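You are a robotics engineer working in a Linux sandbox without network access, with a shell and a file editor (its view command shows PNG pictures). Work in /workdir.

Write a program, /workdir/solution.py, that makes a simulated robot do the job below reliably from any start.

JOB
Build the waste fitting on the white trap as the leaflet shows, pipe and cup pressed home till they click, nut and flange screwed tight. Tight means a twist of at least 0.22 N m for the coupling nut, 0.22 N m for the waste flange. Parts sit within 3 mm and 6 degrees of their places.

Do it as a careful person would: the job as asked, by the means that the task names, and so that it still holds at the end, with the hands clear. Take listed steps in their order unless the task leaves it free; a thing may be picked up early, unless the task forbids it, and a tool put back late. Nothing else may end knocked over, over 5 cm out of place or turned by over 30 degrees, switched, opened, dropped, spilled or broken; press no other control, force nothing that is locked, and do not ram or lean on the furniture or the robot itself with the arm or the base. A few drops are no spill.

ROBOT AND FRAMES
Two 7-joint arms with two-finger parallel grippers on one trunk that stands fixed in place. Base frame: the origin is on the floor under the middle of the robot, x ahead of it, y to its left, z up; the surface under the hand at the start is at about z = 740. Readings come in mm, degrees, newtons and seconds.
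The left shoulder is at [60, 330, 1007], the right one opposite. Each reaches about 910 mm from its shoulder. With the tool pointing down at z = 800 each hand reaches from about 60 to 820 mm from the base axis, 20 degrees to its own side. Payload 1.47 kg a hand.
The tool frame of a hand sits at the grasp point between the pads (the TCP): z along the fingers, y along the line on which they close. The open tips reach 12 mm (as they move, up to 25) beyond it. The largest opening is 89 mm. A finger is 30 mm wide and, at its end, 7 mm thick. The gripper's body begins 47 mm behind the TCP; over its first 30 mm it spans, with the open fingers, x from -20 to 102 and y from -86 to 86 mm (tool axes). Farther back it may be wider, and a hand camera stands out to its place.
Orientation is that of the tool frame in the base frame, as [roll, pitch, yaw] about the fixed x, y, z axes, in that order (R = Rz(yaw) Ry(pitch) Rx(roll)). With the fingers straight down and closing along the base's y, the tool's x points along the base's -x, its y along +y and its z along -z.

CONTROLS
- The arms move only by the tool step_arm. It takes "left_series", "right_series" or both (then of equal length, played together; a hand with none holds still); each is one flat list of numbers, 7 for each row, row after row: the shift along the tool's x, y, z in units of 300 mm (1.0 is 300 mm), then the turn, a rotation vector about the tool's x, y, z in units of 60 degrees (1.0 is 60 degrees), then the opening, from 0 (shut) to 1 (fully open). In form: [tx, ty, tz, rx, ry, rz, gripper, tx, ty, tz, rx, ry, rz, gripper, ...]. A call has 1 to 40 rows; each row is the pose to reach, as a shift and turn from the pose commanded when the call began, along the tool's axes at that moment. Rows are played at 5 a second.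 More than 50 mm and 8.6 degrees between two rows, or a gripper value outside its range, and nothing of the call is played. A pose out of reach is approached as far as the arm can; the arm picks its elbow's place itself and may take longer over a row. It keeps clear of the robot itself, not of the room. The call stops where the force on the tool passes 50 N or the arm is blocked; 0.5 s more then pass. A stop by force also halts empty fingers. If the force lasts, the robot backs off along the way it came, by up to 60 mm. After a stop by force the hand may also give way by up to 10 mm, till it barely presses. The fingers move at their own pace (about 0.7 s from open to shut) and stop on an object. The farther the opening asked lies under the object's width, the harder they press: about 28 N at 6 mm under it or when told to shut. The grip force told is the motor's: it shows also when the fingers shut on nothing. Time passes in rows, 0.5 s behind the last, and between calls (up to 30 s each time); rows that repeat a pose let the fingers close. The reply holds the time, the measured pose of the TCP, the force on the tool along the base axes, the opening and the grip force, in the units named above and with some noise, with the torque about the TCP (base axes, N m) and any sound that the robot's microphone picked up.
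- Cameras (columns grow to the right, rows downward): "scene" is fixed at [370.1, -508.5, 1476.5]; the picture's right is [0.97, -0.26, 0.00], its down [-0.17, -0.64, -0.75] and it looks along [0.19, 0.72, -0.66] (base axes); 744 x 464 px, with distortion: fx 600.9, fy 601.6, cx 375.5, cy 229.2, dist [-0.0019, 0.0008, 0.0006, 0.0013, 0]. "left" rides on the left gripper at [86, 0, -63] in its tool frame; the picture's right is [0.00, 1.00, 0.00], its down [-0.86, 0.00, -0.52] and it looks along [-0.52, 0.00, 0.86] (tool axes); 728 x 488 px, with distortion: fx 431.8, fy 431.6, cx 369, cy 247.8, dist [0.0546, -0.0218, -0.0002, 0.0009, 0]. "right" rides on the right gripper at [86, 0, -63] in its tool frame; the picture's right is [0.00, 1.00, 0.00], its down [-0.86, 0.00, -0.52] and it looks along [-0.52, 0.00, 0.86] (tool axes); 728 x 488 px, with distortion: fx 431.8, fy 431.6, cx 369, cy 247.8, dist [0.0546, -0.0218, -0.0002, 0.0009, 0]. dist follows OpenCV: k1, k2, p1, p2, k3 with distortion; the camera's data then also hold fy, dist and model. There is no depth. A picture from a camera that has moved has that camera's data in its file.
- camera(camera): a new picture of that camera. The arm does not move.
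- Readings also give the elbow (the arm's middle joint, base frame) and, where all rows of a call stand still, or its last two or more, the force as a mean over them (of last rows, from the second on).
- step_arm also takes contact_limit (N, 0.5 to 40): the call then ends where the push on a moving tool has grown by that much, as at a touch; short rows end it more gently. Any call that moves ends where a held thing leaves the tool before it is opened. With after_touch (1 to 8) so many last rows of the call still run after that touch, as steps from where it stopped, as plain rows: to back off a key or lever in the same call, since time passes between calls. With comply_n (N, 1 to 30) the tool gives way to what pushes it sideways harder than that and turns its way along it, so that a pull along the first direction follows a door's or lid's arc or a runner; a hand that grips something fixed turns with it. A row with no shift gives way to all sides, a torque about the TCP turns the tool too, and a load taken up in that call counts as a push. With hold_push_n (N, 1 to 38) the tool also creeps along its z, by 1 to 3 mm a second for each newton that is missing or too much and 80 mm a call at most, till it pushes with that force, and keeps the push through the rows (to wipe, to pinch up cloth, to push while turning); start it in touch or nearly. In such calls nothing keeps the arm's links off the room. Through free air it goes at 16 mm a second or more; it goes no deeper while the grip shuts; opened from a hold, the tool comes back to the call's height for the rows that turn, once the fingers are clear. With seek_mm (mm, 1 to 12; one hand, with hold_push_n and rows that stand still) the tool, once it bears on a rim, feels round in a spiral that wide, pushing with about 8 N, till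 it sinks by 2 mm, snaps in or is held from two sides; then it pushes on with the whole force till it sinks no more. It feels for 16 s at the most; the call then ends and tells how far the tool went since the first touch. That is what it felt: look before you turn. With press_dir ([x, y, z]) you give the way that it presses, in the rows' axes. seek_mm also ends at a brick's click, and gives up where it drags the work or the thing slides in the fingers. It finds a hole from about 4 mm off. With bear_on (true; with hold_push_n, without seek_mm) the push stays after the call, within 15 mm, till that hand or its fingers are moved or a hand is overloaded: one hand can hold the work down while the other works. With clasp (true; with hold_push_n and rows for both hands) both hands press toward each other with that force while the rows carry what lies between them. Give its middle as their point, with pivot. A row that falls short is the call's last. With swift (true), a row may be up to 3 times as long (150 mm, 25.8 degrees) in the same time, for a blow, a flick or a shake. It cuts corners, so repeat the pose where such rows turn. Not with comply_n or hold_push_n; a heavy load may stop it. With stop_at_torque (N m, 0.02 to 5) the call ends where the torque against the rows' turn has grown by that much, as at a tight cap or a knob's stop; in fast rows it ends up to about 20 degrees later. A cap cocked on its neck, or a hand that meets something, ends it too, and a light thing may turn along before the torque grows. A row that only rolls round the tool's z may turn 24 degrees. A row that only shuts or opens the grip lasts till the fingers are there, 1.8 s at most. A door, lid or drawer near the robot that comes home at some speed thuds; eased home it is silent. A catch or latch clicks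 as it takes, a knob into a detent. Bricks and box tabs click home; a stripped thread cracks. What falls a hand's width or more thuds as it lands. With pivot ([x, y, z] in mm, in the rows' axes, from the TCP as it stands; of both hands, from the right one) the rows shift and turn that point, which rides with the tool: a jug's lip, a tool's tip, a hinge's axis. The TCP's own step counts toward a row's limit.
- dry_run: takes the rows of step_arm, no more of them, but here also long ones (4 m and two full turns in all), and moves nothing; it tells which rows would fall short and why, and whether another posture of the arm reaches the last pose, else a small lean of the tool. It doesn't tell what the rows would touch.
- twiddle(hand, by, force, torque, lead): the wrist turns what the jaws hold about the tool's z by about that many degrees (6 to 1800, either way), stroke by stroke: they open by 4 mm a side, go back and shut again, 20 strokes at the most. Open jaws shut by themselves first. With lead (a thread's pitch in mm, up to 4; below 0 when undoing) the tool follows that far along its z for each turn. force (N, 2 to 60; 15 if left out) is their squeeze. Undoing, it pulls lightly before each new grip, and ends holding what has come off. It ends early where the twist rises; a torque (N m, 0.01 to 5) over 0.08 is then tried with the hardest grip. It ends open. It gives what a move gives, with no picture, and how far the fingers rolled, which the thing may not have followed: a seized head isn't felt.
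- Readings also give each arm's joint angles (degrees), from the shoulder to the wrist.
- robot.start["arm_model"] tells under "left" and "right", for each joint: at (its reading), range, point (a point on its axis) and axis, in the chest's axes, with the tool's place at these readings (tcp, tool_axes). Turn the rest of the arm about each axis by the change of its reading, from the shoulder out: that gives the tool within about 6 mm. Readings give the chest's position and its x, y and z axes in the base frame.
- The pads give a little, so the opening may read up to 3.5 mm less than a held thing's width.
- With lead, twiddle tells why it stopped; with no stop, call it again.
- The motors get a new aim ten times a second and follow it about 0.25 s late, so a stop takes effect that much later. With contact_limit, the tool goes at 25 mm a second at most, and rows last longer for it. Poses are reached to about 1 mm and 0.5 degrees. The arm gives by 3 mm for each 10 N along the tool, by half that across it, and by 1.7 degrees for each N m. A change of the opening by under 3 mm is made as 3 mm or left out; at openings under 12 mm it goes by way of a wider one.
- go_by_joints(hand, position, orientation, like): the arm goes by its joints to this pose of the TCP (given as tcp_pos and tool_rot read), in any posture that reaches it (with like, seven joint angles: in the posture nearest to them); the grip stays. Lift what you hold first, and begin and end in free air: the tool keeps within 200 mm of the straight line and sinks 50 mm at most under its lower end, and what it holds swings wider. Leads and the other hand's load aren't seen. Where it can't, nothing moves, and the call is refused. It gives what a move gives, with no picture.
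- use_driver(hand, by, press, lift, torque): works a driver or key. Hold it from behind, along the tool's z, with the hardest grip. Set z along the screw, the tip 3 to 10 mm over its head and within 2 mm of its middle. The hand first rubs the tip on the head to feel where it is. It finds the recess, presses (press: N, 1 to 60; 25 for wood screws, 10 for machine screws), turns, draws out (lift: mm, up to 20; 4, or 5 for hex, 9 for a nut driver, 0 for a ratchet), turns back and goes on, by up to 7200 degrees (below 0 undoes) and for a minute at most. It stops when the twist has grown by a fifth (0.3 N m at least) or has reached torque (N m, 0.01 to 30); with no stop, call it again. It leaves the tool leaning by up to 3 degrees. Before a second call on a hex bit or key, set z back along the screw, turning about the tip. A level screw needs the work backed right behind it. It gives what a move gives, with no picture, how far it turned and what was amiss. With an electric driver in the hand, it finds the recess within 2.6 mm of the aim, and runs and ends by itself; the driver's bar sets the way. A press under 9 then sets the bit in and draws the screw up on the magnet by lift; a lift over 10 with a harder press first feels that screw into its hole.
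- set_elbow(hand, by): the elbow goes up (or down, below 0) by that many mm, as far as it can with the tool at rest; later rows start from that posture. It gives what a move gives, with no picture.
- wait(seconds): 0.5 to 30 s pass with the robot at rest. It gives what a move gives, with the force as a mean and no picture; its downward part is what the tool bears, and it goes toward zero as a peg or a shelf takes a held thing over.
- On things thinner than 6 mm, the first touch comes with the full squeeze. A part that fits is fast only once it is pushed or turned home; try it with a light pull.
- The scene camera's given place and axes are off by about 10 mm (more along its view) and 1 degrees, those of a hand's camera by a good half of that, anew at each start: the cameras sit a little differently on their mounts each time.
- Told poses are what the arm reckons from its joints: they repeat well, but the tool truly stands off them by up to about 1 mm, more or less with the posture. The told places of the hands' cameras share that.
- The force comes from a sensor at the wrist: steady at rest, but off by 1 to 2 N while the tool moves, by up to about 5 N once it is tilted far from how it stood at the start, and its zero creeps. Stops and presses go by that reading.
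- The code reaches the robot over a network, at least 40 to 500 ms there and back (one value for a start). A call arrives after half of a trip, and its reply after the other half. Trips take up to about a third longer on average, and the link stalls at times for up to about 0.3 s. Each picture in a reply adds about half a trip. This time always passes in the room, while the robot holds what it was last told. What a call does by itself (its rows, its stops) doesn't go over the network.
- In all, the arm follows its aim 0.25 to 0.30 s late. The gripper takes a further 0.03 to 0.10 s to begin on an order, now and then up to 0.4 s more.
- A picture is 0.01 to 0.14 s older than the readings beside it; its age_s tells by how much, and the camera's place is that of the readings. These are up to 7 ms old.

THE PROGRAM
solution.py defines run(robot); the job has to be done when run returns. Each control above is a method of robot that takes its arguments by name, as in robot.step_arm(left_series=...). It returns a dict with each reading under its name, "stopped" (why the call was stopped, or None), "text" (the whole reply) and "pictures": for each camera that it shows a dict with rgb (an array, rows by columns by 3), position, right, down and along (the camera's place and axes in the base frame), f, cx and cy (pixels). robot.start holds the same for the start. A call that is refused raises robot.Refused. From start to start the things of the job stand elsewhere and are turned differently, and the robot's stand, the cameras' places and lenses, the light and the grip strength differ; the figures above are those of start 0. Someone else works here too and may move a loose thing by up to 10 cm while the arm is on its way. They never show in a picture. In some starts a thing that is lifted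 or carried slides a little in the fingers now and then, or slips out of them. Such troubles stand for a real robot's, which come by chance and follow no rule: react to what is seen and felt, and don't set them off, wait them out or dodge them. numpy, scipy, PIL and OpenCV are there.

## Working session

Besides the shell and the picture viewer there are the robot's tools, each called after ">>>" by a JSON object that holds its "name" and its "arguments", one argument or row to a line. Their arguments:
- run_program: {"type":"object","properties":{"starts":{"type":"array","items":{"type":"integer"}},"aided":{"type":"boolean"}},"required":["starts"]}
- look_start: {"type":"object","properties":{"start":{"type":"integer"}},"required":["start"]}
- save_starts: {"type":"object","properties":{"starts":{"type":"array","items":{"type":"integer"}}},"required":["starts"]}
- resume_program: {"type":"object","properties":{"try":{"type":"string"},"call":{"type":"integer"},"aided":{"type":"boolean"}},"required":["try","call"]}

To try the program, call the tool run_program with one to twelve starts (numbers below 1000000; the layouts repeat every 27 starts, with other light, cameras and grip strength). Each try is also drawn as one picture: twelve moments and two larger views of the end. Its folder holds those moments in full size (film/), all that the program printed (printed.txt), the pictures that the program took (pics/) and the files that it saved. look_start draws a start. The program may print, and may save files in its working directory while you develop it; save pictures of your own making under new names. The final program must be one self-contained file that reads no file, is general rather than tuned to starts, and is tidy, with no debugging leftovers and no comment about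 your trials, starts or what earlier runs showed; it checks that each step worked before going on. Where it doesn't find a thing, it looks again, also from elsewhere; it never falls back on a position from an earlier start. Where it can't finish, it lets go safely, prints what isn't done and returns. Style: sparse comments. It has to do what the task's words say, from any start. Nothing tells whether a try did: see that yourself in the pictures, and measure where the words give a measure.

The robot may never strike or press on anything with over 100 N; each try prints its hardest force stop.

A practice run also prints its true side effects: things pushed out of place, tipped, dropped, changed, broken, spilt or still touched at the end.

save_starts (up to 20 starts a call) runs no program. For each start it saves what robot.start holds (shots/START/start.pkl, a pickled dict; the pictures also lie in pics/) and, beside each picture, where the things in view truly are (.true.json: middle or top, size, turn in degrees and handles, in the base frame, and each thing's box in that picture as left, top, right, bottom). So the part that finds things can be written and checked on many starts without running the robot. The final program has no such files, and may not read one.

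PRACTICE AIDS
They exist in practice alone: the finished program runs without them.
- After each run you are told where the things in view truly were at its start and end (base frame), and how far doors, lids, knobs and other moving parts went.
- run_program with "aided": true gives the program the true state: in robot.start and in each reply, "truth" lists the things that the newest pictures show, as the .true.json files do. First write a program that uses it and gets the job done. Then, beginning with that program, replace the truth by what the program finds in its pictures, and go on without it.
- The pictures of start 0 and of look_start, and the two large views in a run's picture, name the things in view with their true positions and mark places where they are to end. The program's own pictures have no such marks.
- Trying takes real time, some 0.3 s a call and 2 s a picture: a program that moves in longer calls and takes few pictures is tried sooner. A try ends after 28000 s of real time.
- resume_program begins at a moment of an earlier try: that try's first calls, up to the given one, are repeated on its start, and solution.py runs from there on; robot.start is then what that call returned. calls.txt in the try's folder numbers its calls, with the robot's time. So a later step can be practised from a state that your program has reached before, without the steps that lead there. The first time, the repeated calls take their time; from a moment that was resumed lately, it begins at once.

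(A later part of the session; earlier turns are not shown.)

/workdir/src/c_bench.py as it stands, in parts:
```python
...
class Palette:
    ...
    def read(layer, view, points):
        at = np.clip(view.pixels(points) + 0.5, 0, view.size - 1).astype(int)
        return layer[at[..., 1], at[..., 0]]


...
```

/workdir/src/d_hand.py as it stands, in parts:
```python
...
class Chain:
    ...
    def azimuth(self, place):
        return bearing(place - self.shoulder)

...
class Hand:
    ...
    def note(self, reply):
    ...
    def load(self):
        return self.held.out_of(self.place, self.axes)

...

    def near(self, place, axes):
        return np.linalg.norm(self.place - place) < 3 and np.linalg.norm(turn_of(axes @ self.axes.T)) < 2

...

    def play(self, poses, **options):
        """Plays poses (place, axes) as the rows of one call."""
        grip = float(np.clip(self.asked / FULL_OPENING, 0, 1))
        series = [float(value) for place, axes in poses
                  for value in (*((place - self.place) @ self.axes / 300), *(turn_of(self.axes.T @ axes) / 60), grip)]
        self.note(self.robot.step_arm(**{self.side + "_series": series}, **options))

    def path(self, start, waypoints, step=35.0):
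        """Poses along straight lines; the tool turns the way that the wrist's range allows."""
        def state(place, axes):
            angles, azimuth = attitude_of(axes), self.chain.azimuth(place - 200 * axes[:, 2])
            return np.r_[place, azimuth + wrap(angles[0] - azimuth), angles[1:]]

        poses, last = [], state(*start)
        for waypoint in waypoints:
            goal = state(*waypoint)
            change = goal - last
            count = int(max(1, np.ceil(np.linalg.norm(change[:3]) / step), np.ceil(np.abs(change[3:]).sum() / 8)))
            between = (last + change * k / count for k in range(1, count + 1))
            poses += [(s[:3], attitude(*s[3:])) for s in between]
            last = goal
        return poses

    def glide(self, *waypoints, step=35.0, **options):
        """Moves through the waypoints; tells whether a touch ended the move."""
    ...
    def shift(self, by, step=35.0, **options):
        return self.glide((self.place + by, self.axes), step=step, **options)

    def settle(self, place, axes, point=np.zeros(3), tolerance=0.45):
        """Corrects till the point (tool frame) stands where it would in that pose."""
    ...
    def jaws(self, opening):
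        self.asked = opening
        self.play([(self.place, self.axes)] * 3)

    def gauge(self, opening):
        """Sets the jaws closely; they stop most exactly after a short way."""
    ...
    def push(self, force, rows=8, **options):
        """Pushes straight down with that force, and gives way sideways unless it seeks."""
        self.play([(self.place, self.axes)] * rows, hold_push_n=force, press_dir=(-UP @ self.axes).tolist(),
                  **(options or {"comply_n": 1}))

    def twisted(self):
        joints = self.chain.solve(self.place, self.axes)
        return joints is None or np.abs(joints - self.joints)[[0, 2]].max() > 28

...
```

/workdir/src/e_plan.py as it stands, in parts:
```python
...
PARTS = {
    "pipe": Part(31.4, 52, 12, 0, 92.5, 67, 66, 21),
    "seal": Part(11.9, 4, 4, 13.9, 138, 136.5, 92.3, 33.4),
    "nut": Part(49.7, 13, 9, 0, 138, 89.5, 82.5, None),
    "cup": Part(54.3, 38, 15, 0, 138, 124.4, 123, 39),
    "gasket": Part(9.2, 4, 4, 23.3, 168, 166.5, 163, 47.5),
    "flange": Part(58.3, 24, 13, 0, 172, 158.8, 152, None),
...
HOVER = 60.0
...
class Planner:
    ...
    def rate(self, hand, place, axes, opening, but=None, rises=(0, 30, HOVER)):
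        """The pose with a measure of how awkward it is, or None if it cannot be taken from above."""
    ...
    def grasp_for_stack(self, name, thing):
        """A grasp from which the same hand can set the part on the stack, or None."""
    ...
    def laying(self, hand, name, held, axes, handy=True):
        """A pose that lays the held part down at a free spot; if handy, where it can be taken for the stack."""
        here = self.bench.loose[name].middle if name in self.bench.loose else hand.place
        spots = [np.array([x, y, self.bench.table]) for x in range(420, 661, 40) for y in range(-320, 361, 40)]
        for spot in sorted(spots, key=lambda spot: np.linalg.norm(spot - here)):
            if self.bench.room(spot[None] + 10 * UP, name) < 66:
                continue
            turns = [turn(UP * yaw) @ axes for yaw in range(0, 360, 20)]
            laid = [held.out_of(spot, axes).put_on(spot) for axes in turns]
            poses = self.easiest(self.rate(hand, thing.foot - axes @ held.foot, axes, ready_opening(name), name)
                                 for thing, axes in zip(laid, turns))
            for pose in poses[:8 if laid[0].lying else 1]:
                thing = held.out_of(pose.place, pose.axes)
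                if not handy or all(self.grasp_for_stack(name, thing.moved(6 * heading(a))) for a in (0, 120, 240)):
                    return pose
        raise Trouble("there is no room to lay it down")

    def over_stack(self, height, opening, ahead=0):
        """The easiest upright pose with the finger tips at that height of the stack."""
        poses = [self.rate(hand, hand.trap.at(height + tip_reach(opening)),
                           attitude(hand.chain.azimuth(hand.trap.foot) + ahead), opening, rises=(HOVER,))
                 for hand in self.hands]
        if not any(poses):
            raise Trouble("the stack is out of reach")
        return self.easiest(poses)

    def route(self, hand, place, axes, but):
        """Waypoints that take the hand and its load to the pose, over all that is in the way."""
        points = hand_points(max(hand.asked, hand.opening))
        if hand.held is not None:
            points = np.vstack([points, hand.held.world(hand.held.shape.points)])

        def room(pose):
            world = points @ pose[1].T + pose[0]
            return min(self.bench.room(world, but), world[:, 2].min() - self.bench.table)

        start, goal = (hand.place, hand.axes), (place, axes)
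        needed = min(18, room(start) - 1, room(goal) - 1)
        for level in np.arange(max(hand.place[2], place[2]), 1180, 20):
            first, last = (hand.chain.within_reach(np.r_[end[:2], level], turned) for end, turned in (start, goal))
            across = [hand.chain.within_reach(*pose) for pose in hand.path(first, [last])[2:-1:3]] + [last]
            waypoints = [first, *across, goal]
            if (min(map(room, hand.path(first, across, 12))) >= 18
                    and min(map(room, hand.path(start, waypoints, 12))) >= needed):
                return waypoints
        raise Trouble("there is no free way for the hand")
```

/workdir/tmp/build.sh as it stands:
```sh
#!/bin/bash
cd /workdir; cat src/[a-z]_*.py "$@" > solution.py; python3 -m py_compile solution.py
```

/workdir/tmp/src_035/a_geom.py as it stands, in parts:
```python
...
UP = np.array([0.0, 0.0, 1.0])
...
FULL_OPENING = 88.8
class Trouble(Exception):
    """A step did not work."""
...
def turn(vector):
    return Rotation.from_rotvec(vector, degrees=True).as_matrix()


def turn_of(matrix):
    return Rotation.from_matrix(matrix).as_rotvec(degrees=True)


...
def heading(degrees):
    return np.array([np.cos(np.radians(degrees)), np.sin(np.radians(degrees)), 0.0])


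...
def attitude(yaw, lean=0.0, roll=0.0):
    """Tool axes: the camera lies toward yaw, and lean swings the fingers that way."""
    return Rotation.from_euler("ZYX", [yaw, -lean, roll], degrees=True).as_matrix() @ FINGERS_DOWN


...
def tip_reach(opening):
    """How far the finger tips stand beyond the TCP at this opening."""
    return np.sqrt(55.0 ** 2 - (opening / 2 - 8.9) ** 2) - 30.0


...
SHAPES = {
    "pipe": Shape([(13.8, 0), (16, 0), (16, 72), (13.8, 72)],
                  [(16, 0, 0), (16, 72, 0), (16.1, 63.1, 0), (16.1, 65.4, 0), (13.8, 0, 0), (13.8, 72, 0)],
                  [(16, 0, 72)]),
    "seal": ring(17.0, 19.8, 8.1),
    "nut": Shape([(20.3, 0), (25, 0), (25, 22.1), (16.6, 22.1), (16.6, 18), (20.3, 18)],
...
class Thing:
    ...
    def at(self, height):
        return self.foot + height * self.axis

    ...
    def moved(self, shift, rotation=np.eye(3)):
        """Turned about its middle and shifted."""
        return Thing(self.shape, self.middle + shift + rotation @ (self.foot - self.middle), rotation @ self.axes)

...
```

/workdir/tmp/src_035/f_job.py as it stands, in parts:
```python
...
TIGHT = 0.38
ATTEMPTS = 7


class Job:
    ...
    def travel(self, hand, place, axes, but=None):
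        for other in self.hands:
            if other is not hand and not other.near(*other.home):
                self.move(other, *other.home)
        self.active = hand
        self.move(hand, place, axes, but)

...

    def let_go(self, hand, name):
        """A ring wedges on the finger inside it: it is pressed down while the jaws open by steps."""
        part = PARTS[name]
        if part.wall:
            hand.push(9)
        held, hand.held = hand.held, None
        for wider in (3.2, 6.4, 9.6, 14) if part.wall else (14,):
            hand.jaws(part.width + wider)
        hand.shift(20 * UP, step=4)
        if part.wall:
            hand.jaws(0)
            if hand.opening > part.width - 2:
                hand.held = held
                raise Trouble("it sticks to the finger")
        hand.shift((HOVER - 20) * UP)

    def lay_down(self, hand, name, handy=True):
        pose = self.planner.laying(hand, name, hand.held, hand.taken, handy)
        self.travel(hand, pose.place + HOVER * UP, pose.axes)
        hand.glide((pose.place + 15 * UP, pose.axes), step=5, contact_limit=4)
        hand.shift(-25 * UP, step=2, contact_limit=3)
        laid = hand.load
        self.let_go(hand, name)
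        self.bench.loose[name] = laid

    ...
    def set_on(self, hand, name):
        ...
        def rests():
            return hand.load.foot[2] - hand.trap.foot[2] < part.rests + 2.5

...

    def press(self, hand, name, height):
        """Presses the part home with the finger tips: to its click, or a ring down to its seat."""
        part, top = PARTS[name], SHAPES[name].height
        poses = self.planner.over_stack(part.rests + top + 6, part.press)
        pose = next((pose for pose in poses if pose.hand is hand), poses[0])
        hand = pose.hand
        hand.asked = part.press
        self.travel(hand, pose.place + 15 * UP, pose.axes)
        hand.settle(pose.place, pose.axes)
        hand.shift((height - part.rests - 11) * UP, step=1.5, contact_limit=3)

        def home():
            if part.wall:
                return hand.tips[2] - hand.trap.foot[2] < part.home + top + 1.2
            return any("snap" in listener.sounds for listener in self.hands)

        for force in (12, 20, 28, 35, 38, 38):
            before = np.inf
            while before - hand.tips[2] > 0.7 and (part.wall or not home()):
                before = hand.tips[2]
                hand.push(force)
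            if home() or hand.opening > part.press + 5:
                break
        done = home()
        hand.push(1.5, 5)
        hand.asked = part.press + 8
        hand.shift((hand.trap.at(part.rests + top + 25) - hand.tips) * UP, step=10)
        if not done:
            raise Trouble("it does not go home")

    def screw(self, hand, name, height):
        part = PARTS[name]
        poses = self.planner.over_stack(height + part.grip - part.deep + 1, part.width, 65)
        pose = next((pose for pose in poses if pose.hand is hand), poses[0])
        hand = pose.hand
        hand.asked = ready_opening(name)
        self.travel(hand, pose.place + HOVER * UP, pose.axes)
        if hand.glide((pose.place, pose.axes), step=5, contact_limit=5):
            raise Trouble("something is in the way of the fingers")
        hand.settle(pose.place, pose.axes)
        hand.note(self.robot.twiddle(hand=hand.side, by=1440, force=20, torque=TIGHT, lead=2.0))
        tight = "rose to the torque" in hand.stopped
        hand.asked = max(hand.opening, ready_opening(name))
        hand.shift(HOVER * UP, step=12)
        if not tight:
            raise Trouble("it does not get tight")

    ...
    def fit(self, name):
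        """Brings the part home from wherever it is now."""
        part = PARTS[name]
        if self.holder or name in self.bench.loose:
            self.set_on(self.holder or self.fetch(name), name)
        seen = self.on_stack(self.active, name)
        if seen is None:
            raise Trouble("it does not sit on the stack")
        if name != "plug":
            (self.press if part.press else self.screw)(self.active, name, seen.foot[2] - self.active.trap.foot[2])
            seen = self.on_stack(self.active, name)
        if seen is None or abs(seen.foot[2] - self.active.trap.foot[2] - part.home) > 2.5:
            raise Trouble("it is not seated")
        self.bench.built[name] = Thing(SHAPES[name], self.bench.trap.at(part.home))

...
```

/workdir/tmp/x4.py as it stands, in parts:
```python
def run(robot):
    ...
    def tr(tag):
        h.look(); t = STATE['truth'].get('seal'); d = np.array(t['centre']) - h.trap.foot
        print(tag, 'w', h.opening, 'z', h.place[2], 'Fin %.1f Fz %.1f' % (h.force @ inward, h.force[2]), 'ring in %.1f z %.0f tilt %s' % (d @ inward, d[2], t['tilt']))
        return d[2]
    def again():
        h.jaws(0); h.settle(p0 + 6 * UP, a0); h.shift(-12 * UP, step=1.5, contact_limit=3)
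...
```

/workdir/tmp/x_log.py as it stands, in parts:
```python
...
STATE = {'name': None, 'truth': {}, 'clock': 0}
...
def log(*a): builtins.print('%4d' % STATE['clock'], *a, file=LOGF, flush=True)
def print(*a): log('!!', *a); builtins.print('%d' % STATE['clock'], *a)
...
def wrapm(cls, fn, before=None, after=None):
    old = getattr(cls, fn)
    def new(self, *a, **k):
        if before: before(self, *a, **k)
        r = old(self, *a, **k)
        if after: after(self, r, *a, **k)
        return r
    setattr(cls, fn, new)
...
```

>>> {"name": "resume_program", "arguments": {
  "try": "035_start4",
  "call": 95,
  "aided": true
}}

```text
start 4: the program ran to its end; ended at 248 s after 54 calls; force stops 0; side effects: wa seal is still touched; picture: runs/044_start4/film.png
truly, at the start (base frame, mm): pipe seal middle [575.0, 217.0, 744.0], turned -130.0 degrees; waste gasket middle [514.0, -177.0, 744.0], turned 122.0 degrees; basin plug middle [716.0, -178.0, 755.0], turned -174.0 degrees; tail pipe middle [589.0, 125.0, 756.0], turned 127.0 degrees; coupling nut middle [716.0, 96.0, 751.0], turned -170.0 degrees; waste cup middle [611.0, -172.0, 762.0], turned -142.0 degrees; waste flange middle [705.0, -384.0, 754.0], turned 136.0 degrees
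truly, at the end (base frame, mm): pipe seal middle [598.0, -52.0, 891.0], turned -155.0 degrees; waste gasket middle [514.0, -177.0, 744.0], turned 122.0 degrees; basin plug middle [716.0, -178.0, 755.0], turned -174.0 degrees; tail pipe middle [600.0, -50.0, 842.0], turned 59.0 degrees; coupling nut middle [716.0, 96.0, 751.0], turned -170.0 degrees; waste cup middle [611.0, -172.0, 762.0], turned -142.0 degrees; waste flange middle [705.0, -384.0, 754.0], turned 136.0 degrees; leaflet middle [903.0, -97.0, 873.0], turned -91.0 degrees
191 open w 14.5 z 903.1 Fin -1.2 Fz 0.6 ring in 0.7 z 140 tilt 1
193  up w 14.8 z 902.7 Fin -1.3 Fz 5.4 ring in 0.7 z 140 tilt 1
195  up w 14.8 z 902.9 Fin -0.6 Fz 1.6 ring in 0.2 z 140 tilt 1
197  up w 14.5 z 903.2 Fin -1.3 Fz -2.0 ring in 1.0 z 140 tilt 0
199  up w 14.8 z 908.8 Fin -0.0 Fz 0.3 ring in 1.8 z 146 tilt 1
201  up w 14.8 z 912.0 Fin -0.1 Fz 0.1 ring in 1.8 z 149 tilt 1
212 open w 17.2 z 903.2 Fin -2.6 Fz 0.7 ring in 0.7 z 140 tilt 1
214  up w 17.5 z 902.4 Fin -1.3 Fz 3.9 ring in 0.2 z 140 tilt 1
216  up w 18.0 z 902.5 Fin -0.8 Fz 1.1 ring in 0.2 z 140 tilt 1
218  up w 17.5 z 903.7 Fin -1.9 Fz -2.1 ring in 0.4 z 141 tilt 1
220  up w 17.5 z 908.9 Fin -0.1 Fz 0.3 ring in 2.6 z 146 tilt 1
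222  up w 17.5 z 912.3 Fin -0.1 Fz 0.2 ring in 1.8 z 149 tilt 1
231 open w 15.5 z 903.2 Fin -2.0 Fz 0.9 ring in 0.7 z 140 tilt 2
233  yaw 20 w 16.0 z 902.9 Fin 0.6 Fz 10.9 ring in 1.6 z 140 tilt 3
233 -148.0
235  yaw -20 w 16.5 z 902.5 Fin 1.7 Fz 8.9 ring in 0.2 z 140 tilt 3
235 -156.0
237  yaw 0 w 16.5 z 903.2 Fin 3.2 Fz 8.6 ring in 0.2 z 140 tilt 3
237 -156.0
239  up w 16.5 z 903.3 Fin 2.1 Fz 3.9 ring in 0.2 z 140 tilt 3
241  up w 16.5 z 903.5 Fin 1.9 Fz 0.6 ring in 0.2 z 140 tilt 3
243  up w 16.0 z 904.2 Fin 1.5 Fz -2.0 ring in 0.2 z 141 tilt 3
245  up w 15.5 z 910.3 Fin -0.2 Fz 0.2 ring in -2.6 z 147 tilt 2
247  up w 15.5 z 914.4 Fin -0.4 Fz 0.2 ring in -2.6 z 151 tilt 2
```

```bash
cd /workdir; python3 - <<'EOF'
s=open('tmp/x4.py').read()
s=s[:s.index("    def again")]+'''    h.push(9); tr('push')
    h.jaws(14.8); tr('open')
    h.push(2, 5); tr('unload')
    p, a = h.place.copy(), h.axes.copy()
    for w, yaw in ((14.8, 15), (18, -15), (21.5, 0)):
        h.asked = w
        R = turn(UP * yaw); h.glide((centre + R @ (p - centre), R @ a), step=1); tr(' yaw %d/%s' % (yaw, STATE['truth']['seal'].get('yaw')))
        print('    off', (h.place - centre - R @ (p - centre)) @ h.axes)
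    h.shift(8 * UP, step=2); tr('up'); h.shift(12 * UP, step=4); tr('up')
'''
open('tmp/x4.py','w').write(s)
EOF
tmp/build.sh tmp/x_log.py tmp/x4.py
```

```text
(no output)
```

>>> {"name": "resume_program", "arguments": {
  "try": "035_start4",
  "call": 95,
  "aided": true
}}

```text
start 4: the program ran to its end; ended at 205 s after 17 calls; force stops 0; side effects: none; picture: runs/045_start4/film.png
truly, at the start (base frame, mm): pipe seal middle [575.0, 217.0, 744.0], turned -130.0 degrees; waste gasket middle [514.0, -177.0, 744.0], turned 122.0 degrees; basin plug middle [716.0, -178.0, 755.0], turned -174.0 degrees; tail pipe middle [589.0, 125.0, 756.0], turned 127.0 degrees; coupling nut middle [716.0, 96.0, 751.0], turned -170.0 degrees; waste cup middle [611.0, -172.0, 762.0], turned -142.0 degrees; waste flange middle [705.0, -384.0, 754.0], turned 136.0 degrees
truly, at the end (base frame, mm): pipe seal middle [601.0, -50.0, 880.0], turned -148.0 degrees; waste gasket middle [514.0, -177.0, 744.0], turned 122.0 degrees; basin plug middle [716.0, -178.0, 755.0], turned -174.0 degrees; tail pipe middle [600.0, -50.0, 842.0], turned 59.0 degrees; coupling nut middle [716.0, 96.0, 751.0], turned -170.0 degrees; waste cup middle [611.0, -172.0, 762.0], turned -142.0 degrees; waste flange middle [705.0, -384.0, 754.0], turned 136.0 degrees; leaflet middle [903.0, -97.0, 873.0], turned -91.0 degrees
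189 push w 11.5 z 902.9 Fin 0.2 Fz 7.9 ring in -0.6 z 140 tilt 1
191 open w 14.5 z 903.1 Fin -1.4 Fz 0.7 ring in 0.7 z 140 tilt 1
193 unload w 14.5 z 903.1 Fin -0.8 Fz 2.6 ring in 0.7 z 140 tilt 1
195  yaw 15/-150.0 w 15.2 z 903.0 Fin 1.7 Fz 2.9 ring in 0.7 z 140 tilt 1
195     off [ 0.2 -1.6  0.1]
198  yaw -15/-146.0 w 18.0 z 903.3 Fin -0.4 Fz 2.9 ring in 0.7 z 140 tilt 1
198     off [ 0.3  1.  -0.2]
200  yaw 0/-148.0 w 21.2 z 903.0 Fin 0.9 Fz 4.4 ring in 0.7 z 140 tilt 1
200     off [ 0.2 -1.1  0.1]
202 up w 20.8 z 910.0 Fin -0.3 Fz 0.0 ring in 0.7 z 140 tilt 1
204 up w 20.8 z 921.3 Fin -0.3 Fz -0.1 ring in 0.7 z 140 tilt 1
```

>>> {"name": "resume_program", "arguments": {
  "try": "035_start1",
  "call": 102,
  "aided": true
}}

```text
start 1: the program ran to its end; ended at 211 s after 17 calls; force stops 0; side effects: none; picture: runs/046_start1/film.png
truly, at the start (base frame, mm): pipe seal middle [470.0, 196.0, 744.0], turned -40.0 degrees; waste gasket middle [766.0, 97.0, 744.0], turned 134.0 degrees; basin plug middle [656.0, -135.0, 755.0], turned -79.0 degrees; tail pipe middle [711.0, 269.0, 756.0], turned 3.0 degrees; coupling nut middle [573.0, -83.0, 751.0], turned -146.0 degrees; waste cup middle [482.0, 90.0, 762.0], turned 125.0 degrees; waste flange middle [642.0, -266.0, 754.0], turned -38.0 degrees
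truly, at the end (base frame, mm): pipe seal middle [650.0, 51.0, 881.0], turned -46.0 degrees; waste gasket middle [766.0, 97.0, 744.0], turned 134.0 degrees; basin plug middle [656.0, -135.0, 755.0], turned -79.0 degrees; tail pipe middle [650.0, 50.0, 842.0], turned -121.0 degrees; coupling nut middle [573.0, -83.0, 751.0], turned -146.0 degrees; waste cup middle [482.0, 90.0, 762.0], turned 125.0 degrees; waste flange middle [642.0, -266.0, 754.0], turned -38.0 degrees; leaflet middle [944.0, 67.0, 873.0], turned -96.0 degrees
195 push w 11.6 z 903.2 Fin -0.5 Fz 9.0 ring in 0.7 z 141 tilt 1
197 open w 14.4 z 903.0 Fin -2.9 Fz 0.3 ring in 0.7 z 141 tilt 1
199 unload w 14.8 z 902.8 Fin -0.5 Fz 2.4 ring in 0.7 z 141 tilt 0
201  yaw 15/-47.0 w 14.4 z 903.1 Fin -0.4 Fz 2.8 ring in -0.2 z 141 tilt 1
201     off [ 0.2 -0.4 -0.3]
204  yaw -15/-46.0 w 18.0 z 903.0 Fin 2.2 Fz 3.9 ring in -0.2 z 141 tilt 0
204     off [ 0.2  1.8 -0.2]
206  yaw 0/-46.0 w 21.6 z 903.2 Fin -0.7 Fz 3.7 ring in -0.2 z 141 tilt 0
206     off [ 0.5 -2.4 -0.4]
208 up w 21.6 z 908.9 Fin -0.6 Fz 0.1 ring in -0.2 z 141 tilt 0
210 up w 21.6 z 921.5 Fin -0.2 Fz -0.1 ring in -0.2 z 141 tilt 0
```

```bash
cd /workdir; python3 - <<'EOF'
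p='src/d_hand.py'; s=open(p).read()
old=s[s.index("    def play("):s.index("    def path(")]
new='''    def play(self, poses, openings=None, **options):
        """Plays poses (place, axes) as the rows of one call."""
        openings, series = openings or [self.asked] * len(poses), []
        for (place, axes), self.asked in zip(poses, openings):
            series += [*((place - self.place) @ self.axes / 300), *(turn_of(self.axes.T @ axes) / 60),
                       np.clip(self.asked / FULL_OPENING, 0, 1)]
        self.note(self.robot.step_arm(**{self.side + "_series": list(map(float, series))}, **options))

'''
s=s.replace(old,new)
s=s.replace('''    def twisted(self):''','''    def ease_off(self, rise):
        """Takes the push off, and then rises."""
        self.push(1.5, 5)
        self.settle(self.place + rise * UP, self.axes, tolerance=0.8)

    def twisted(self):''')
s=s.replace('''    def near(self''','''    def level(self, point):
        """The point's height over the table."""
        return point[2] - self.trap.foot[2]

    def near(self''')
open(p,'w').write(s)

p='src/e_plan.py'; s=open(p).read()
s=s.replace("136.5, 92.3, 33.4)","136.5, 92.3, 33.8)").replace("166.5, 163, 47.5)","166.5, 163, 45)")
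s=s.replace('''                if not handy or self.grasp_for_stack(name, thing):
''','''                if not handy or all(self.grasp_for_stack(name, thing.moved(6 * heading(a))) for a in (0, 120, 240)):
''')
open(p,'w').write(s)

p='src/f_job.py'; s=open(p).read()
old=s[s.index("    def let_go("):s.index("    def lay_down(")]
new='''    def let_go(self, hand, name):
        part, held = PARTS[name], hand.held
        if not part.wall:
            hand.held = None
            hand.jaws(part.width + 14)
            hand.shift(HOVER * UP, step=12)
            return
        # A ring jams on the finger inside it; twisting to and fro as the jaws open frees it.
        hand.push(9)
        centre, hand.held = hand.load.middle, None
        hand.jaws(part.width + 3.2)
        hand.push(2.5, 5)
        turns = [turn(UP * twist) for twist in (5, 10, 15, 10, 5, 0, -5, -10, -15, -10, -5, 0, 5, 10, 5, 0)]
        hand.play([(centre + rotation @ (hand.place - centre), rotation @ hand.axes) for rotation in turns],
                  [part.width + wider for wider in [3.2] * 4 + [6.4] * 6 + [9.7] * 6])
        hand.shift(24 * UP, step=3)
        hand.jaws(0)
        if hand.opening > part.width - 2:
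            hand.held = held
            raise Trouble("it sticks to the finger")
        hand.shift((HOVER - 24) * UP)

'''
s=s.replace(old,new)
old=s[s.index("    def press("):s.index("    def screw(")]
new='''    def bear_on(self, name, height):
        """Sets the finger tips on the top of the part, whose foot is at that height."""
        part, top = PARTS[name], SHAPES[name].height
        pose = self.planner.over_stack(part.rests + top + 6, part.press, self.active)
        hand = pose.hand
        hand.asked = part.press + 5
        self.travel(hand, pose.place + 15 * UP, pose.axes)
        hand.gauge(part.press)
        hand.settle(pose.place, pose.axes, tolerance=0.35)
        if height < part.rests - 8:
            hand.shift((height - part.rests) * UP, step=2, contact_limit=6)
        hand.shift(-11 * UP, step=1.5, contact_limit=3)
        return hand

    def back_off(self, hand, name):
        hand.push(1.5, 5)
        hand.jaws(PARTS[name].press + 12)
        hand.shift((PARTS[name].rests + SHAPES[name].height + 25 - hand.level(hand.tips)) * UP, step=10)

    def click(self, name, height):
        """Presses the part with growing force till it is heard to click."""
        def clicked():
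            return any("snap" in listener.sounds for listener in self.hands)

        hand = self.bear_on(name, height)
        for force in (12, 20, 28, 35, 38, 38):
            if not clicked():
                hand.push(force)
        self.back_off(hand, name)
        if not clicked():
            raise Trouble("it does not click")

    def slide_down(self, name, height):
        """Pushes a ring down to its seat. Below the pipe's rim the fingers straddle the pipe closely."""
        part = PARTS[name]
        hand, seat = self.bear_on(name, height), part.home + SHAPES[name].height + 1.2
        force, opening = 13, part.press
        for _ in range(40):
            before = hand.level(hand.tips)
            if before < part.meets - 4.5 and opening > PIPE_STRADDLE:
                hand.ease_off(1.5)
                hand.gauge(opening := PIPE_STRADDLE)
            hand.push(force, 4 if opening > PIPE_STRADDLE else 8)
            now = hand.level(hand.tips)
            if now < seat or hand.opening > opening + 2.5 or force > 35:
                break
            if before - now < 0.5 and abs(now - part.meets) < 1.5:
                hand.ease_off(3)
                hand.gauge(opening := opening + 0.6)
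                hand.settle(np.r_[hand.trap.foot[:2], hand.place[2]], hand.axes, tolerance=0.3)
            elif before - now < 0.5:
                force += 6
        seated = now < seat and hand.opening < opening + 2.5
        if seated:
            hand.push(force, 4)
        self.back_off(hand, name)
        if not seated:
            raise Trouble("it does not slide home")

'''
s=s.replace(old,new)
s=s.replace('''    def screw(self, hand, name, height):
        part = PARTS[name]
        poses = self.planner.over_stack(height + part.grip - part.deep + 1, part.width, 65)
        pose = next((pose for pose in poses if pose.hand is hand), poses[0])
''','''    def screw(self, name, height):
        part = PARTS[name]
        pose = self.planner.over_stack(height + part.grip - part.deep + 1, part.width, self.active, 65)
''')
s=s.replace('''            (self.press if part.press else self.screw)(self.active, name, seen.foot[2] - self.active.trap.foot[2])
''','''            fasten = self.slide_down if part.wall else self.click if part.press else self.screw
            fasten(name, self.active.level(seen.foot))
''')
s=s.replace("if seen is None or abs(seen.foot[2] - self.active.trap.foot[2] - part.home) > 2.5:","if seen is None or self.active.level(seen.foot) > part.home + 2.5:")
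s=s.replace("return hand.load.foot[2] - hand.trap.foot[2] < part.rests + 2.5","return hand.level(hand.load.foot) < part.rests + 2.5")
s=s.replace("ATTEMPTS = 7\n","ATTEMPTS = 7\nPIPE_STRADDLE = 32.7\n")
open(p,'w').write(s)

p='src/e_plan.py'; s=open(p).read()
old=s[s.index("    def over_stack("):s.index("    def route(")]
new='''    def over_stack(self, height, opening, preferred, ahead=0):
        """An upright pose with the finger tips at that height of the stack, of the preferred hand if it can."""
        for hand in sorted(self.hands, key=lambda hand: hand is not preferred):
            pose = self.rate(hand, hand.trap.at(height + tip_reach(opening)),
                             attitude(hand.chain.azimuth(hand.trap.foot) + ahead), opening, rises=(HOVER,))
            if pose:
                return pose
        raise Trouble("the stack is out of reach")

'''
s=s.replace(old,new)
open(p,'w').write(s)
p='tmp/x_log.py'; s=open(p).read()
s+='''wrapm(Hand, 'gauge', after=lambda h, r, w: log('  gauge', w, '->', h.opening, 'asked %.1f' % h.asked))
'''
open(p,'w').write(s)
EOF
tmp/build.sh tmp/x_log.py
```

```text
(no output)
```

>>> {"name": "run_program", "arguments": {
  "starts": [0,1,3,4,6,7],
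  "aided": true
}}

```text
start 0: the program ran to its end; ended at 524 s after 323 calls; force stops 0; side effects: none; picture: runs/047_start0/film.png
truly, at the start (base frame, mm): pipe seal middle [405.0, 234.0, 744.0], turned -121.0 degrees; waste gasket middle [699.0, -19.0, 744.0], turned 45.0 degrees; basin plug middle [619.0, -109.0, 755.0], turned -152.0 degrees; tail pipe middle [612.0, 256.0, 756.0], turned 157.0 degrees; coupling nut middle [715.0, 392.0, 751.0], turned -138.0 degrees; waste cup middle [523.0, -57.0, 762.0], turned 139.0 degrees; waste flange middle [496.0, 97.0, 754.0], turned -131.0 degrees
truly, at the end (base frame, mm): pipe seal middle [584.0, 254.0, 770.0], turned -116.0 degrees; waste gasket middle [699.0, -19.0, 744.0], turned 45.0 degrees; tail pipe middle [584.0, 255.0, 776.0], turned 45.0 degrees; coupling nut middle [584.0, 254.0, 767.0], turned -158.0 degrees; waste flange middle [496.0, 97.0, 754.0], turned -131.0 degrees
383 nut: it does not go on
467 nut: it does not go on
488 nut: it is no longer where it was
496 nut: it is no longer where it was
504 nut: it is no longer where it was
512 nut: it is no longer where it was
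520 nut: it is no longer where it was
524 not fitted: nut, cup, gasket, flange, plug

start 1: the program ran to its end; ended at 406 s after 134 calls; force stops 0; side effects: none; picture: runs/047_start1/film.png
truly, at the start (base frame, mm): pipe seal middle [470.0, 196.0, 744.0], turned -40.0 degrees; waste gasket middle [766.0, 97.0, 744.0], turned 134.0 degrees; basin plug middle [656.0, -135.0, 755.0], turned -79.0 degrees; tail pipe middle [711.0, 269.0, 756.0], turned 3.0 degrees; coupling nut middle [573.0, -83.0, 751.0], turned -146.0 degrees; waste cup middle [482.0, 90.0, 762.0], turned 125.0 degrees; waste flange middle [642.0, -266.0, 754.0], turned -38.0 degrees
truly, at the end (base frame, mm): pipe seal middle [621.0, 240.0, 744.0], turned 109.0 degrees; waste gasket middle [766.0, 97.0, 744.0], turned 134.0 degrees; basin plug middle [656.0, -135.0, 755.0], turned -79.0 degrees; tail pipe middle [650.0, 50.0, 842.0], turned -120.0 degrees; coupling nut middle [573.0, -83.0, 751.0], turned -146.0 degrees; waste cup middle [482.0, 90.0, 762.0], turned 125.0 degrees; waste flange middle [642.0, -266.0, 754.0], turned -38.0 degrees
172 seal: it is no longer where it was
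195 seal: it slipped out of the fingers
223 seal: there is no room to lay it down
255 seal: there is no room to lay it down
286 seal: there is no room to lay it down
318 seal: there is no room to lay it down
349 seal: there is no room to lay it down
406 not fitted: seal, nut, cup, gasket, flange, plug

start 3: the program ran to its end; ended at 960 s after 346 calls; force stops 0; side effects: none; picture: runs/047_start3/film.png
truly, at the start (base frame, mm): pipe seal middle [567.0, 204.0, 744.0], turned -78.0 degrees; waste gasket middle [456.0, 156.0, 744.0], turned -104.0 degrees; basin plug middle [471.0, -227.0, 755.0], turned 19.0 degrees; tail pipe middle [740.0, 253.0, 756.0], turned -152.0 degrees; coupling nut middle [482.0, 2.0, 751.0], turned 27.0 degrees; waste cup middle [703.0, -38.0, 762.0], turned -126.0 degrees; waste flange middle [676.0, -137.0, 754.0], turned 118.0 degrees
truly, at the end (base frame, mm): waste gasket middle [601.0, 49.0, 908.0], turned -101.0 degrees; basin plug middle [444.0, -141.0, 756.0], turned 3.0 degrees; tail pipe middle [600.0, 50.0, 842.0], turned -105.0 degrees; coupling nut middle [600.0, 50.0, 833.0], turned 48.0 degrees; waste cup middle [600.0, 50.0, 886.0], turned -123.0 degrees; leaflet middle [870.0, -63.0, 873.0], turned -91.0 degrees
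732 plug: it slipped out of the fingers
768 plug: there is no room to lay it down
800 plug: there is no room to lay it down
832 plug: there is no room to lay it down
864 plug: there is no room to lay it down
895 plug: there is no room to lay it down
927 plug: there is no room to lay it down
960 stopped: it slipped out of the fingers
960 not fitted: plug

start 4: the program ran to its end; ended at 811 s after 335 calls; force stops 0; side effects: none; picture: runs/047_start4/film.png
truly, at the start (base frame, mm): pipe seal middle [575.0, 217.0, 744.0], turned -130.0 degrees; waste gasket middle [514.0, -177.0, 744.0], turned 122.0 degrees; basin plug middle [716.0, -178.0, 755.0], turned -174.0 degrees; tail pipe middle [589.0, 125.0, 756.0], turned 127.0 degrees; coupling nut middle [716.0, 96.0, 751.0], turned -170.0 degrees; waste cup middle [611.0, -172.0, 762.0], turned -142.0 degrees; waste flange middle [705.0, -384.0, 754.0], turned 136.0 degrees
truly, at the end (base frame, mm): 
280 nut: it slipped out of the fingers
590 flange: it slipped out of the fingers
620 flange: there is no room to lay it down
651 flange: there is no room to lay it down
683 flange: there is no room to lay it down
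714 flange: there is no room to lay it down
746 flange: there is no room to lay it down
777 flange: there is no room to lay it down
811 stopped: it slipped out of the fingers
811 not fitted: flange, plug

start 6: the program ran to its end; ended at 432 s after 228 calls; force stops 0; side effects: wa seal is still touched; picture: runs/047_start6/film.png
truly, at the start (base frame, mm): pipe seal middle [716.0, -51.0, 744.0], turned 52.0 degrees; waste gasket middle [575.0, -80.0, 744.0], turned -101.0 degrees; basin plug middle [451.0, -112.0, 755.0], turned -9.0 degrees; tail pipe middle [713.0, 179.0, 756.0], turned 156.0 degrees; coupling nut middle [604.0, 192.0, 751.0], turned 103.0 degrees; waste cup middle [443.0, 58.0, 762.0], turned 125.0 degrees; waste flange middle [583.0, -224.0, 754.0], turned -5.0 degrees
truly, at the end (base frame, mm): pipe seal middle [459.0, 160.0, 772.0], turned 34.0 degrees; waste gasket middle [575.0, -80.0, 744.0], turned -101.0 degrees; basin plug middle [451.0, -112.0, 755.0], turned -9.0 degrees; tail pipe middle [600.0, 50.0, 842.0], turned -106.0 degrees; coupling nut middle [604.0, 192.0, 751.0], turned 103.0 degrees; waste cup middle [443.0, 58.0, 762.0], turned 125.0 degrees; waste flange middle [583.0, -224.0, 754.0], turned -5.0 degrees
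243 seal: it sticks to the finger
274 seal: it sticks to the finger
302 seal: it sticks to the finger
306 seal: it slipped out of the fingers
337 seal: the fingers did not get it
383 seal: it sticks to the finger
411 seal: it sticks to the finger
432 stopped: it sticks to the finger
432 not fitted: seal, nut, cup, gasket, flange, plug

start 7: the program ran to its end; ended at 119 s after 54 calls; force stops 0; side effects: none; picture: runs/047_start7/film.png
truly, at the start (base frame, mm): pipe seal middle [538.0, -33.0, 744.0], turned 121.0 degrees; waste gasket middle [443.0, 113.0, 744.0], turned 151.0 degrees; basin plug middle [552.0, -147.0, 755.0], turned -155.0 degrees; tail pipe middle [526.0, 138.0, 756.0], turned 55.0 degrees; coupling nut middle [499.0, 380.0, 751.0], turned 77.0 degrees; waste cup middle [529.0, -239.0, 762.0], turned 150.0 degrees; waste flange middle [680.0, -66.0, 754.0], turned -9.0 degrees
truly, at the end (base frame, mm): pipe seal middle [538.0, -33.0, 744.0], turned 121.0 degrees; waste gasket middle [443.0, 113.0, 744.0], turned 151.0 degrees; basin plug middle [552.0, -147.0, 755.0], turned -155.0 degrees; tail pipe middle [526.0, 138.0, 756.0], turned 55.0 degrees; coupling nut middle [499.0, 380.0, 751.0], turned 77.0 degrees; waste cup middle [529.0, -239.0, 762.0], turned 150.0 degrees; waste flange middle [680.0, -66.0, 754.0], turned -9.0 degrees
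75 pipe: no hand can get at it
98 pipe: no hand can get at it
101 pipe: no hand can get at it
104 pipe: no hand can get at it
107 pipe: no hand can get at it
110 pipe: no hand can get at it
113 pipe: no hand can get at it
119 not fitted: pipe, seal, nut, cup, gasket, flange, plug
```

```bash
cd /workdir; echo "--- 0"; awk '/== nut/{f=1} f' runs/047_start0/log.txt | cut -c1-150 | head -32; echo "--- 1"; awk '/== seal/{f=1} f' runs/047_start1/log.txt | cut -c1-190 | head -14;  echo "--- 3"; awk '/== plug/{f=1} f' runs/047_start3/log.txt | cut -c1-190 | head -14; echo "--- 4"; awk '/== nut/{f=1} f' runs/047_start4/log.txt | cut -c1-190 | head -10;  awk '/== flange/{f=1} f' runs/047_start4/log.txt | cut -c1-190 | head -14; echo "--- 7"; head -6 runs/047_start7/log.txt
```

```text
--- 0
 296 == nut
 296 take left [715.2 393.1 766.1] [ 0. -0.  0.] effort 5
 309   load [ 0.  -0.3 -0.3] turn 0.2 [0.66, 0.66] w 49.6 err [-0.3  0.9 -0.1] tilt 0/0
 313   load [ 0.2 -0.2 -0.2] turn 0.1 [0.6, 0.61] w 49.6 err [ 0.9  0.4 -0.3] tilt 0/0
 315   load [-0.1 -0.1  0. ] turn 0.0 [0.58, 0.58] w 49.6 err [ 0.6  0.6 -0.5] tilt 0/0
 323   push 6  tips [  0.4  -0.6 118.5] w 49.6 [ 0.  -0.1  5.7]
 325   load [ 0.1 -0.1  0. ] turn 0.1 [0.61, 0.61] w 49.6 err [ 0.3  0.5 -0.3] tilt 0/0
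 327   >> ['heard: pop']
 327   load [-0.   0.   0.3] turn 1.1 [0.51, 0.52] w 49.6 err [0.6 0.6 0.3] tilt 1/1
 329   load [-0.2  0.1 -0.4] turn 0.1 [0.52, 0.52] w 49.6 err [0.6 0.7 0.5] tilt 1/1
 334   push 6  tips [  0.7  -1.  146.3] w 49.6 [0.6 0.3 5.5]
 335   load [0.1 0.1 0.3] turn 0.0 [0.54, 0.55] w 49.6 err [0.4 0.2 0.2] tilt 1/1
 353   >> ['the left tool went since the first touch: [0.8, 4.1, -2.9]']
 353   push 8 {'seek_mm': 4} tips [  1.2   3.1 143. ] w 49.6 [ 2.  -0.1  7.5]
 355   load [ 0.2 -0.2 -0.3] turn 0.0 [0.51, 0.51] w 49.6 err [ 0.2  0.4 -0.2] tilt 1/1
 357   load [ 0.1  0.  -0. ] turn 0.2 [0.54, 0.54] w 49.6 err [ 0.9  0.2 -0.2] tilt 0/0
 362   push 6  tips [  0.7  -0.7 145.2] w 49.6 [ 1.2 -0.2  5.7]
 363   load [-0.1 -0.1  0.1] turn 0.1 [0.56, 0.56] w 49.6 err [0.8 1.  0.5] tilt 0/0
 381   >> ['the left tool went since the first touch: [-2.0, 3.0, -2.9]']
 381   push 8 {'seek_mm': 4} tips [ -1.2   3.1 141.9] w 49.2 [2.2 0.2 7.1]
 383 !! nut: it does not go on
 385 == nut
 387   load [-0.2  0.  -0.3] turn 0.1 [0.51, 0.51] w 49.2 err [0.4 1.2 0. ] tilt 0/0
 389   load [0.2 0.  0.2] turn 0.1 [0.54, 0.54] w 49.2 err [0.7 0.  0.3] tilt 0/0
 398   push 6  tips [  0.4  -0.6 142.7] w 49.2 [-0.3  0.4  5.5]
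 399   load [-0.3  0.2 -0.1] turn 0.1 [0.55, 0.55] w 49.2 err [0.7 0.6 0.2] tilt 0/0
 401   load [-0. -0.  0.] turn 0.0 [0.54, 0.53] w 49.2 err [0.7 0.7 0.1] tilt 0/0
 406   load [ 0.5 -0.4  0.1] turn 0.1 [0.51, 0.51] w 49.2 err [ 0.8  0.8 -0.4] tilt 0/0
 414   push 6  tips [  0.5  -0.  142.5] w 49.2 [0.5 0.  5.3]
 415   load [-0.4  0.2 -0. ] turn 0.2 [0.54, 0.54] w 49.2 err [0.6 1.  0.1] tilt 1/0
 433   >> ['the left tool went since the first touch: [-1.3, 4.4, -2.9]']
 433   push 8 {'seek_mm': 4} tips [ -1.3   3.5 139.4] w 49.2 [ 2.5 -0.6  7.5]
--- 1
 163 == seal
 163 take left [472.4 209.5 766.9] [-15.  -0.   0.] effort 6
 172 !! seal: it is no longer where it was
 176 loose seal(520,172) cup(483,90) gasket(765,96) flange(642,-265) nut(572,-82) plug(656,-135)
 176 == seal
 176 take left [523.7 185.9 766.9] [-15.  -0.   0.] effort 6
 192   load [-0.6 -0.1 -0. ] turn 0.4 [0.74, 0.74] w 11.6 err [0.1 0.2 0.6] tilt 0/0
 195   >> ['heard: thud', 'stopped in row 8 (left hand): the held thing left the tool']
 195 !! seal: it slipped out of the fingers
 203   stack None 0.44 
 207 loose seal(623,244,t180 b131) cup(481,89) nut(574,-83) gasket(765,96) flange(642,-265) plug(656,-135)
 207 == seal
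 207 take left [619.8 230.6 766.9] [-15.  -0.   0.] effort 0
 223   load [-0.4  0.2 -0.1] turn 0.6 [0.72, 0.73] w 12.0 err [-0.5  0.6 -0.4] tilt 179/0
--- 3
 712 == plug
 712 take right [ 470.9 -227.3  779.1] [15. -0.  0.] effort 5
 729   load [-0.3 -0.   0.4] turn 0.9 [0.71, 0.71] w 39.5 err [-1.4 -0.2 -0.3] tilt 1/0
 732   >> ['heard: thud', 'stopped in row 7 (right hand): the held thing left the tool']
 732 !! plug: it slipped out of the fingers
 744   stack None 0.27 
 749 loose plug(451,-132,t180 b-10)
 749 == plug
 749 take right [ 451.3 -132.3  766.7] [30. -0.  0.] effort 0
 768   load [-0.  -0.1  0.4] turn 1.6 [0.52, 0.59] w 39.5 err [-1.2  0.1 -0.4] tilt 178/180
 768 lay down
 768 !! plug: there is no room to lay it down
 800 lay down
 800 !! plug: there is no room to lay it down
--- 4
 262 == nut
 262 take left [715.7  96.  765.6] [-15.  -0.   0.] effort 5
 278   load [-0.2 -0.1 -1.3] turn 0.3 [0.7, 0.7] w 49.2 err [-0.3  0.1 -0.2] tilt 0/0
 280   >> ['heard: thud', 'stopped in row 5 (left hand): the held thing left the tool']
 280 !! nut: it slipped out of the fingers
 290   stack None 0.36 
 293 loose nut(711,81) gasket(512,-176) cup(609,-171) flange(705,-385) plug(715,-178)
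 293 == nut
 293 take left [711.3  81.6 765.6] [-15.  -0.   0.] effort 6
 308   load [-0.  -0.  -0.1] turn 0.4 [0.69, 0.69] w 49.2 err [-1.1  0.2 -0.7] tilt 1/0
 570 == flange
 570 take right [ 705.  -385.7  771. ] [ 0. -0.  0.] effort 3
 589   >> ['stopped in row 4 (right hand): the held thing left the tool']
 590 !! flange: it slipped out of the fingers
 601   stack None 0.32 
 606 loose plug(714,-179) flange(707,-447,t180 b70)
 606 == flange
 606 take right [ 707.1 -447.5  762.4] [-15.  -0.   0.] effort 0
 620   load [0.3 0.  0.7] turn 0.1 [0.58, 0.58] w 58.5 err [-0.9 -0.9 -2.1] tilt 180/180
 620 lay down
 620 !! flange: there is no room to lay it down
 651 lay down
 651 !! flange: there is no room to lay it down
 683 lay down
--- 7
  49 calib left [-2.1 -2.8 -6.4 -0.5  0.1  0.1] [600.5  99.7 739.9]
  65   repose [  8.  22.  32. 109. -24.  28.  16.]
  75 calib right [ 8.4 -3.2  9.8  0.3  0.3  0. ] [598.4  99.8 740.6]
  75 loose seal(535,-34) gasket(440,112) cup(526,-238) nut(499,378) pipe(526,136,t90 b81) flange(677,-66) plug(549,-146)
  75 state pipe after call 38
  75 == pipe
```

```bash
cd /workdir && for s in 0 3 4 6; do echo "--- $s"; awk '/== seal/{f=1} /== nut/{f=0} f' runs/047_start$s/log.txt | cut -c1-120 | head -$([ $s = 6 ] && echo 14 || echo 32) | grep -v "take\|state\|==\| load"; done
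```

```text
--- 0
 209   let go l [604.4 112.2 903.5] [-23.   1.   0.] w11.5 F[0.4 0.1 0.7] [  0.2   0.5 137. ]
 211   push 9  tips [  5.1  12.5 138.7] w 11.5 [0.  1.  9.3]
 215   push 2.5  tips [  5.2  13.4 138.4] w 14.8 [0.1 0.3 2.8]
 225   stack [ -0.6   1.2 135.7] 0.86 err [ 0.3  1.6 -1.5] tilt 1/2
 230   gauge 33.8 -> 33.6 asked 33.8
 235   push 13  tips [  0.9   0.  141.8] w 34.0 [-1.6  1.2 10.3]
 236   push 13  tips [  0.7  -0.3 140.5] w 34.0 [-0.4  0.8 12. ]
 237   push 13  tips [  0.8  -0.  139.9] w 34.0 [-0.5  0.7 12.1]
 239   push 13  tips [  0.8  -0.1 138.5] w 34.0 [-0.6  0.7 11.9]
 240   push 13  tips [  0.7  -0.1 137.2] w 34.0 [ 0.3  0.6 11.3]
 242   push 13  tips [  0.7  -0.1 135.5] w 34.0 [ 0.3  0.2 10.8]
 243   push 13  tips [  1.   -0.2 134.2] w 34.0 [-0.7  0.9 12.2]
 244   push 13  tips [  0.9  -0.2 133.4] w 34.0 [-0.7  0.9 12. ]
 251   gauge 32.7 -> 32.4 asked 32.7
 253   push 13  tips [ -0.    0.1 131.9] w 33.1 [-0.1  0.9 12.2]
 255   push 13  tips [ -0.    0.2 130.7] w 33.1 [-0.1  0.9 12. ]
 258   push 13  tips [ -0.    0.2 128.5] w 33.1 [-0.1  0.3 12.1]
 260   push 13  tips [  0.1   0.5 127.1] w 32.9 [ 0.3  0.1 12. ]
 262   push 13  tips [ -0.    0.3 124.9] w 32.9 [ 0.3 -0.3 12.1]
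 264   push 13  tips [  0.1   0.2 122.4] w 33.1 [-0.1  0.4 12.2]
 266   push 13  tips [ -0.1   0.2 120.8] w 33.1 [-0.2  0.5 12.3]
 269   push 13  tips [  0.    0.7 118.9] w 32.9 [-0.3  0.4 12.1]
 271   push 13  tips [  0.    0.5 117.8] w 33.1 [-0.4  0.5 12.3]
 273   push 13  tips [  0.    0.3 116. ] w 33.1 [-0.7  0.5 12.4]
 275   push 13  tips [ -0.3   0.4 114.2] w 33.1 [ 0.1  0.5 11.9]
 277   push 13  tips [ -0.4   0.5 112. ] w 32.9 [ 1.8 -0.4 11.9]
 280   push 13  tips [ -0.4   0.5 109.9] w 33.1 [ 0.3  0.2 12.2]
--- 3
 241   let go l [592.3  37.9 903.5] [-34.   0.   0.] w11.5 F[-0.1  0.   0.5] [ -0.   -0.3 135.7]
 243   push 9  tips [ -7.6 -12.  138. ] w 11.5 [-1.9  0.7  8.9]
 247   push 2.5  tips [ -8.2 -12.3 138. ] w 14.8 [ 0.7 -0.8  2.5]
 260   stack [ -1.2  -0.  135.7] 0.87 err [-0.1 -0.3  0.1] tilt 0/0
 265   gauge 33.8 -> 33.6 asked 33.8
 273   push 13  tips [  1.8  -0.5 136.5] w 33.6 [-1.4  0.7  6.6]
 275   push 13  tips [  1.3  -0.6 127.9] w 33.6 [0.3 0.8 5.6]
 282   gauge 32.7 -> 32.5 asked 32.7
 285   push 13  tips [  1.2  -0.4 114.5] w 32.5 [-1.3  1.2  6.6]
 287   push 13  tips [  0.8  -0.7 100.1] w 32.8 [ 0.9 -0.2  6.3]
 289   push 13  tips [ 0.7 -0.9 99.8] w 33.3 [-2.1  1.4 12.6]
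 296   stack [ 0.7 -0.4 92.6] 0.8 err [0.7 0.3 1. ] tilt 1/0
--- 4
 199   let go l [591.1 -61.3 903.2] [-37.   1.   0.] w11.5 F[-0.8  0.7  0.5] [ -0.5   0.3 136.5]
 201   push 9  tips [ -8.1 -11.3 138.7] w 11.5 [0.  0.2 8. ]
 205   push 2.5  tips [ -8.1 -11.1 138.9] w 14.8 [-0.7  0.4  2.8]
 216   stack [  0.3   1.1 136.5] 0.89 err [-1.2 -0.1 -1. ] tilt 2/3
 221   gauge 33.8 -> 34.0 asked 33.8
 231   push 13  tips [  0.7  -0.2 142.7] w 34.5 [-3.3  1.3 10.3]
 233   push 13  tips [  0.6  -0.2 141.2] w 34.8 [-2.7  0.7 11.9]
 235   push 13  tips [  0.6  -0.3 141.1] w 34.8 [-2.3  1.3 13.5]
 236   push 19  tips [  0.4  -0.2 135.7] w 34.8 [-1.   0.1 13.4]
 238   push 19  tips [  0.4   0.  128.8] w 34.8 [-1.1  0.2 13.6]
 242   >> ['stopped in row 1 (left hand): the held thing left the tool']
 246   gauge 32.7 -> 32.8 asked 32.7
 248   push 19  tips [  0.3   0.2 120.7] w 33.5 [-1.5  0.5 13.5]
 252   push 19  tips [  0.5   0.6 107.3] w 32.8 [-0.9  0.6 12.9]
 254   push 19  tips [  0.4   0.7 100.1] w 33.2 [-2.   1.3 18.5]
 256   push 19  tips [  0.3   0.7 100.1] w 33.2 [ 0.1 -0.1 18.7]
 257   >> ['stopped in row 4 (left hand): the held thing left the tool']
 262   stack [ 0.6 -0.2 94.7] 0.76 err [ 0.  -0.6  2.1] tilt 1/0
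--- 6
 230   let go r [593.5  62.4 904.6] [32.  0. -0.] w11.8 F[ 0.5 -0.4  0.5] [  0.    0.4 137.5]
 232   push 9  tips [ -7.   12.3 139.2] w 11.8 [-1.4 -0.8  9.6]
 235   push 2.5  tips [ -7.1  12.1 139.4] w 14.8 [ 0.4 -0.4  2.5]
 243 !! seal: it sticks to the finger
 261   let go r [592.6  61.2 905. ] [33.  3. -1.] w12.2 F[ 0.5 -0.8  0. ] [  0.9   0.  138.7]
 263   push 9  tips [ -7.   11.4 139.5] w 12.2 [ 0.8 -0.9  8.6]
```

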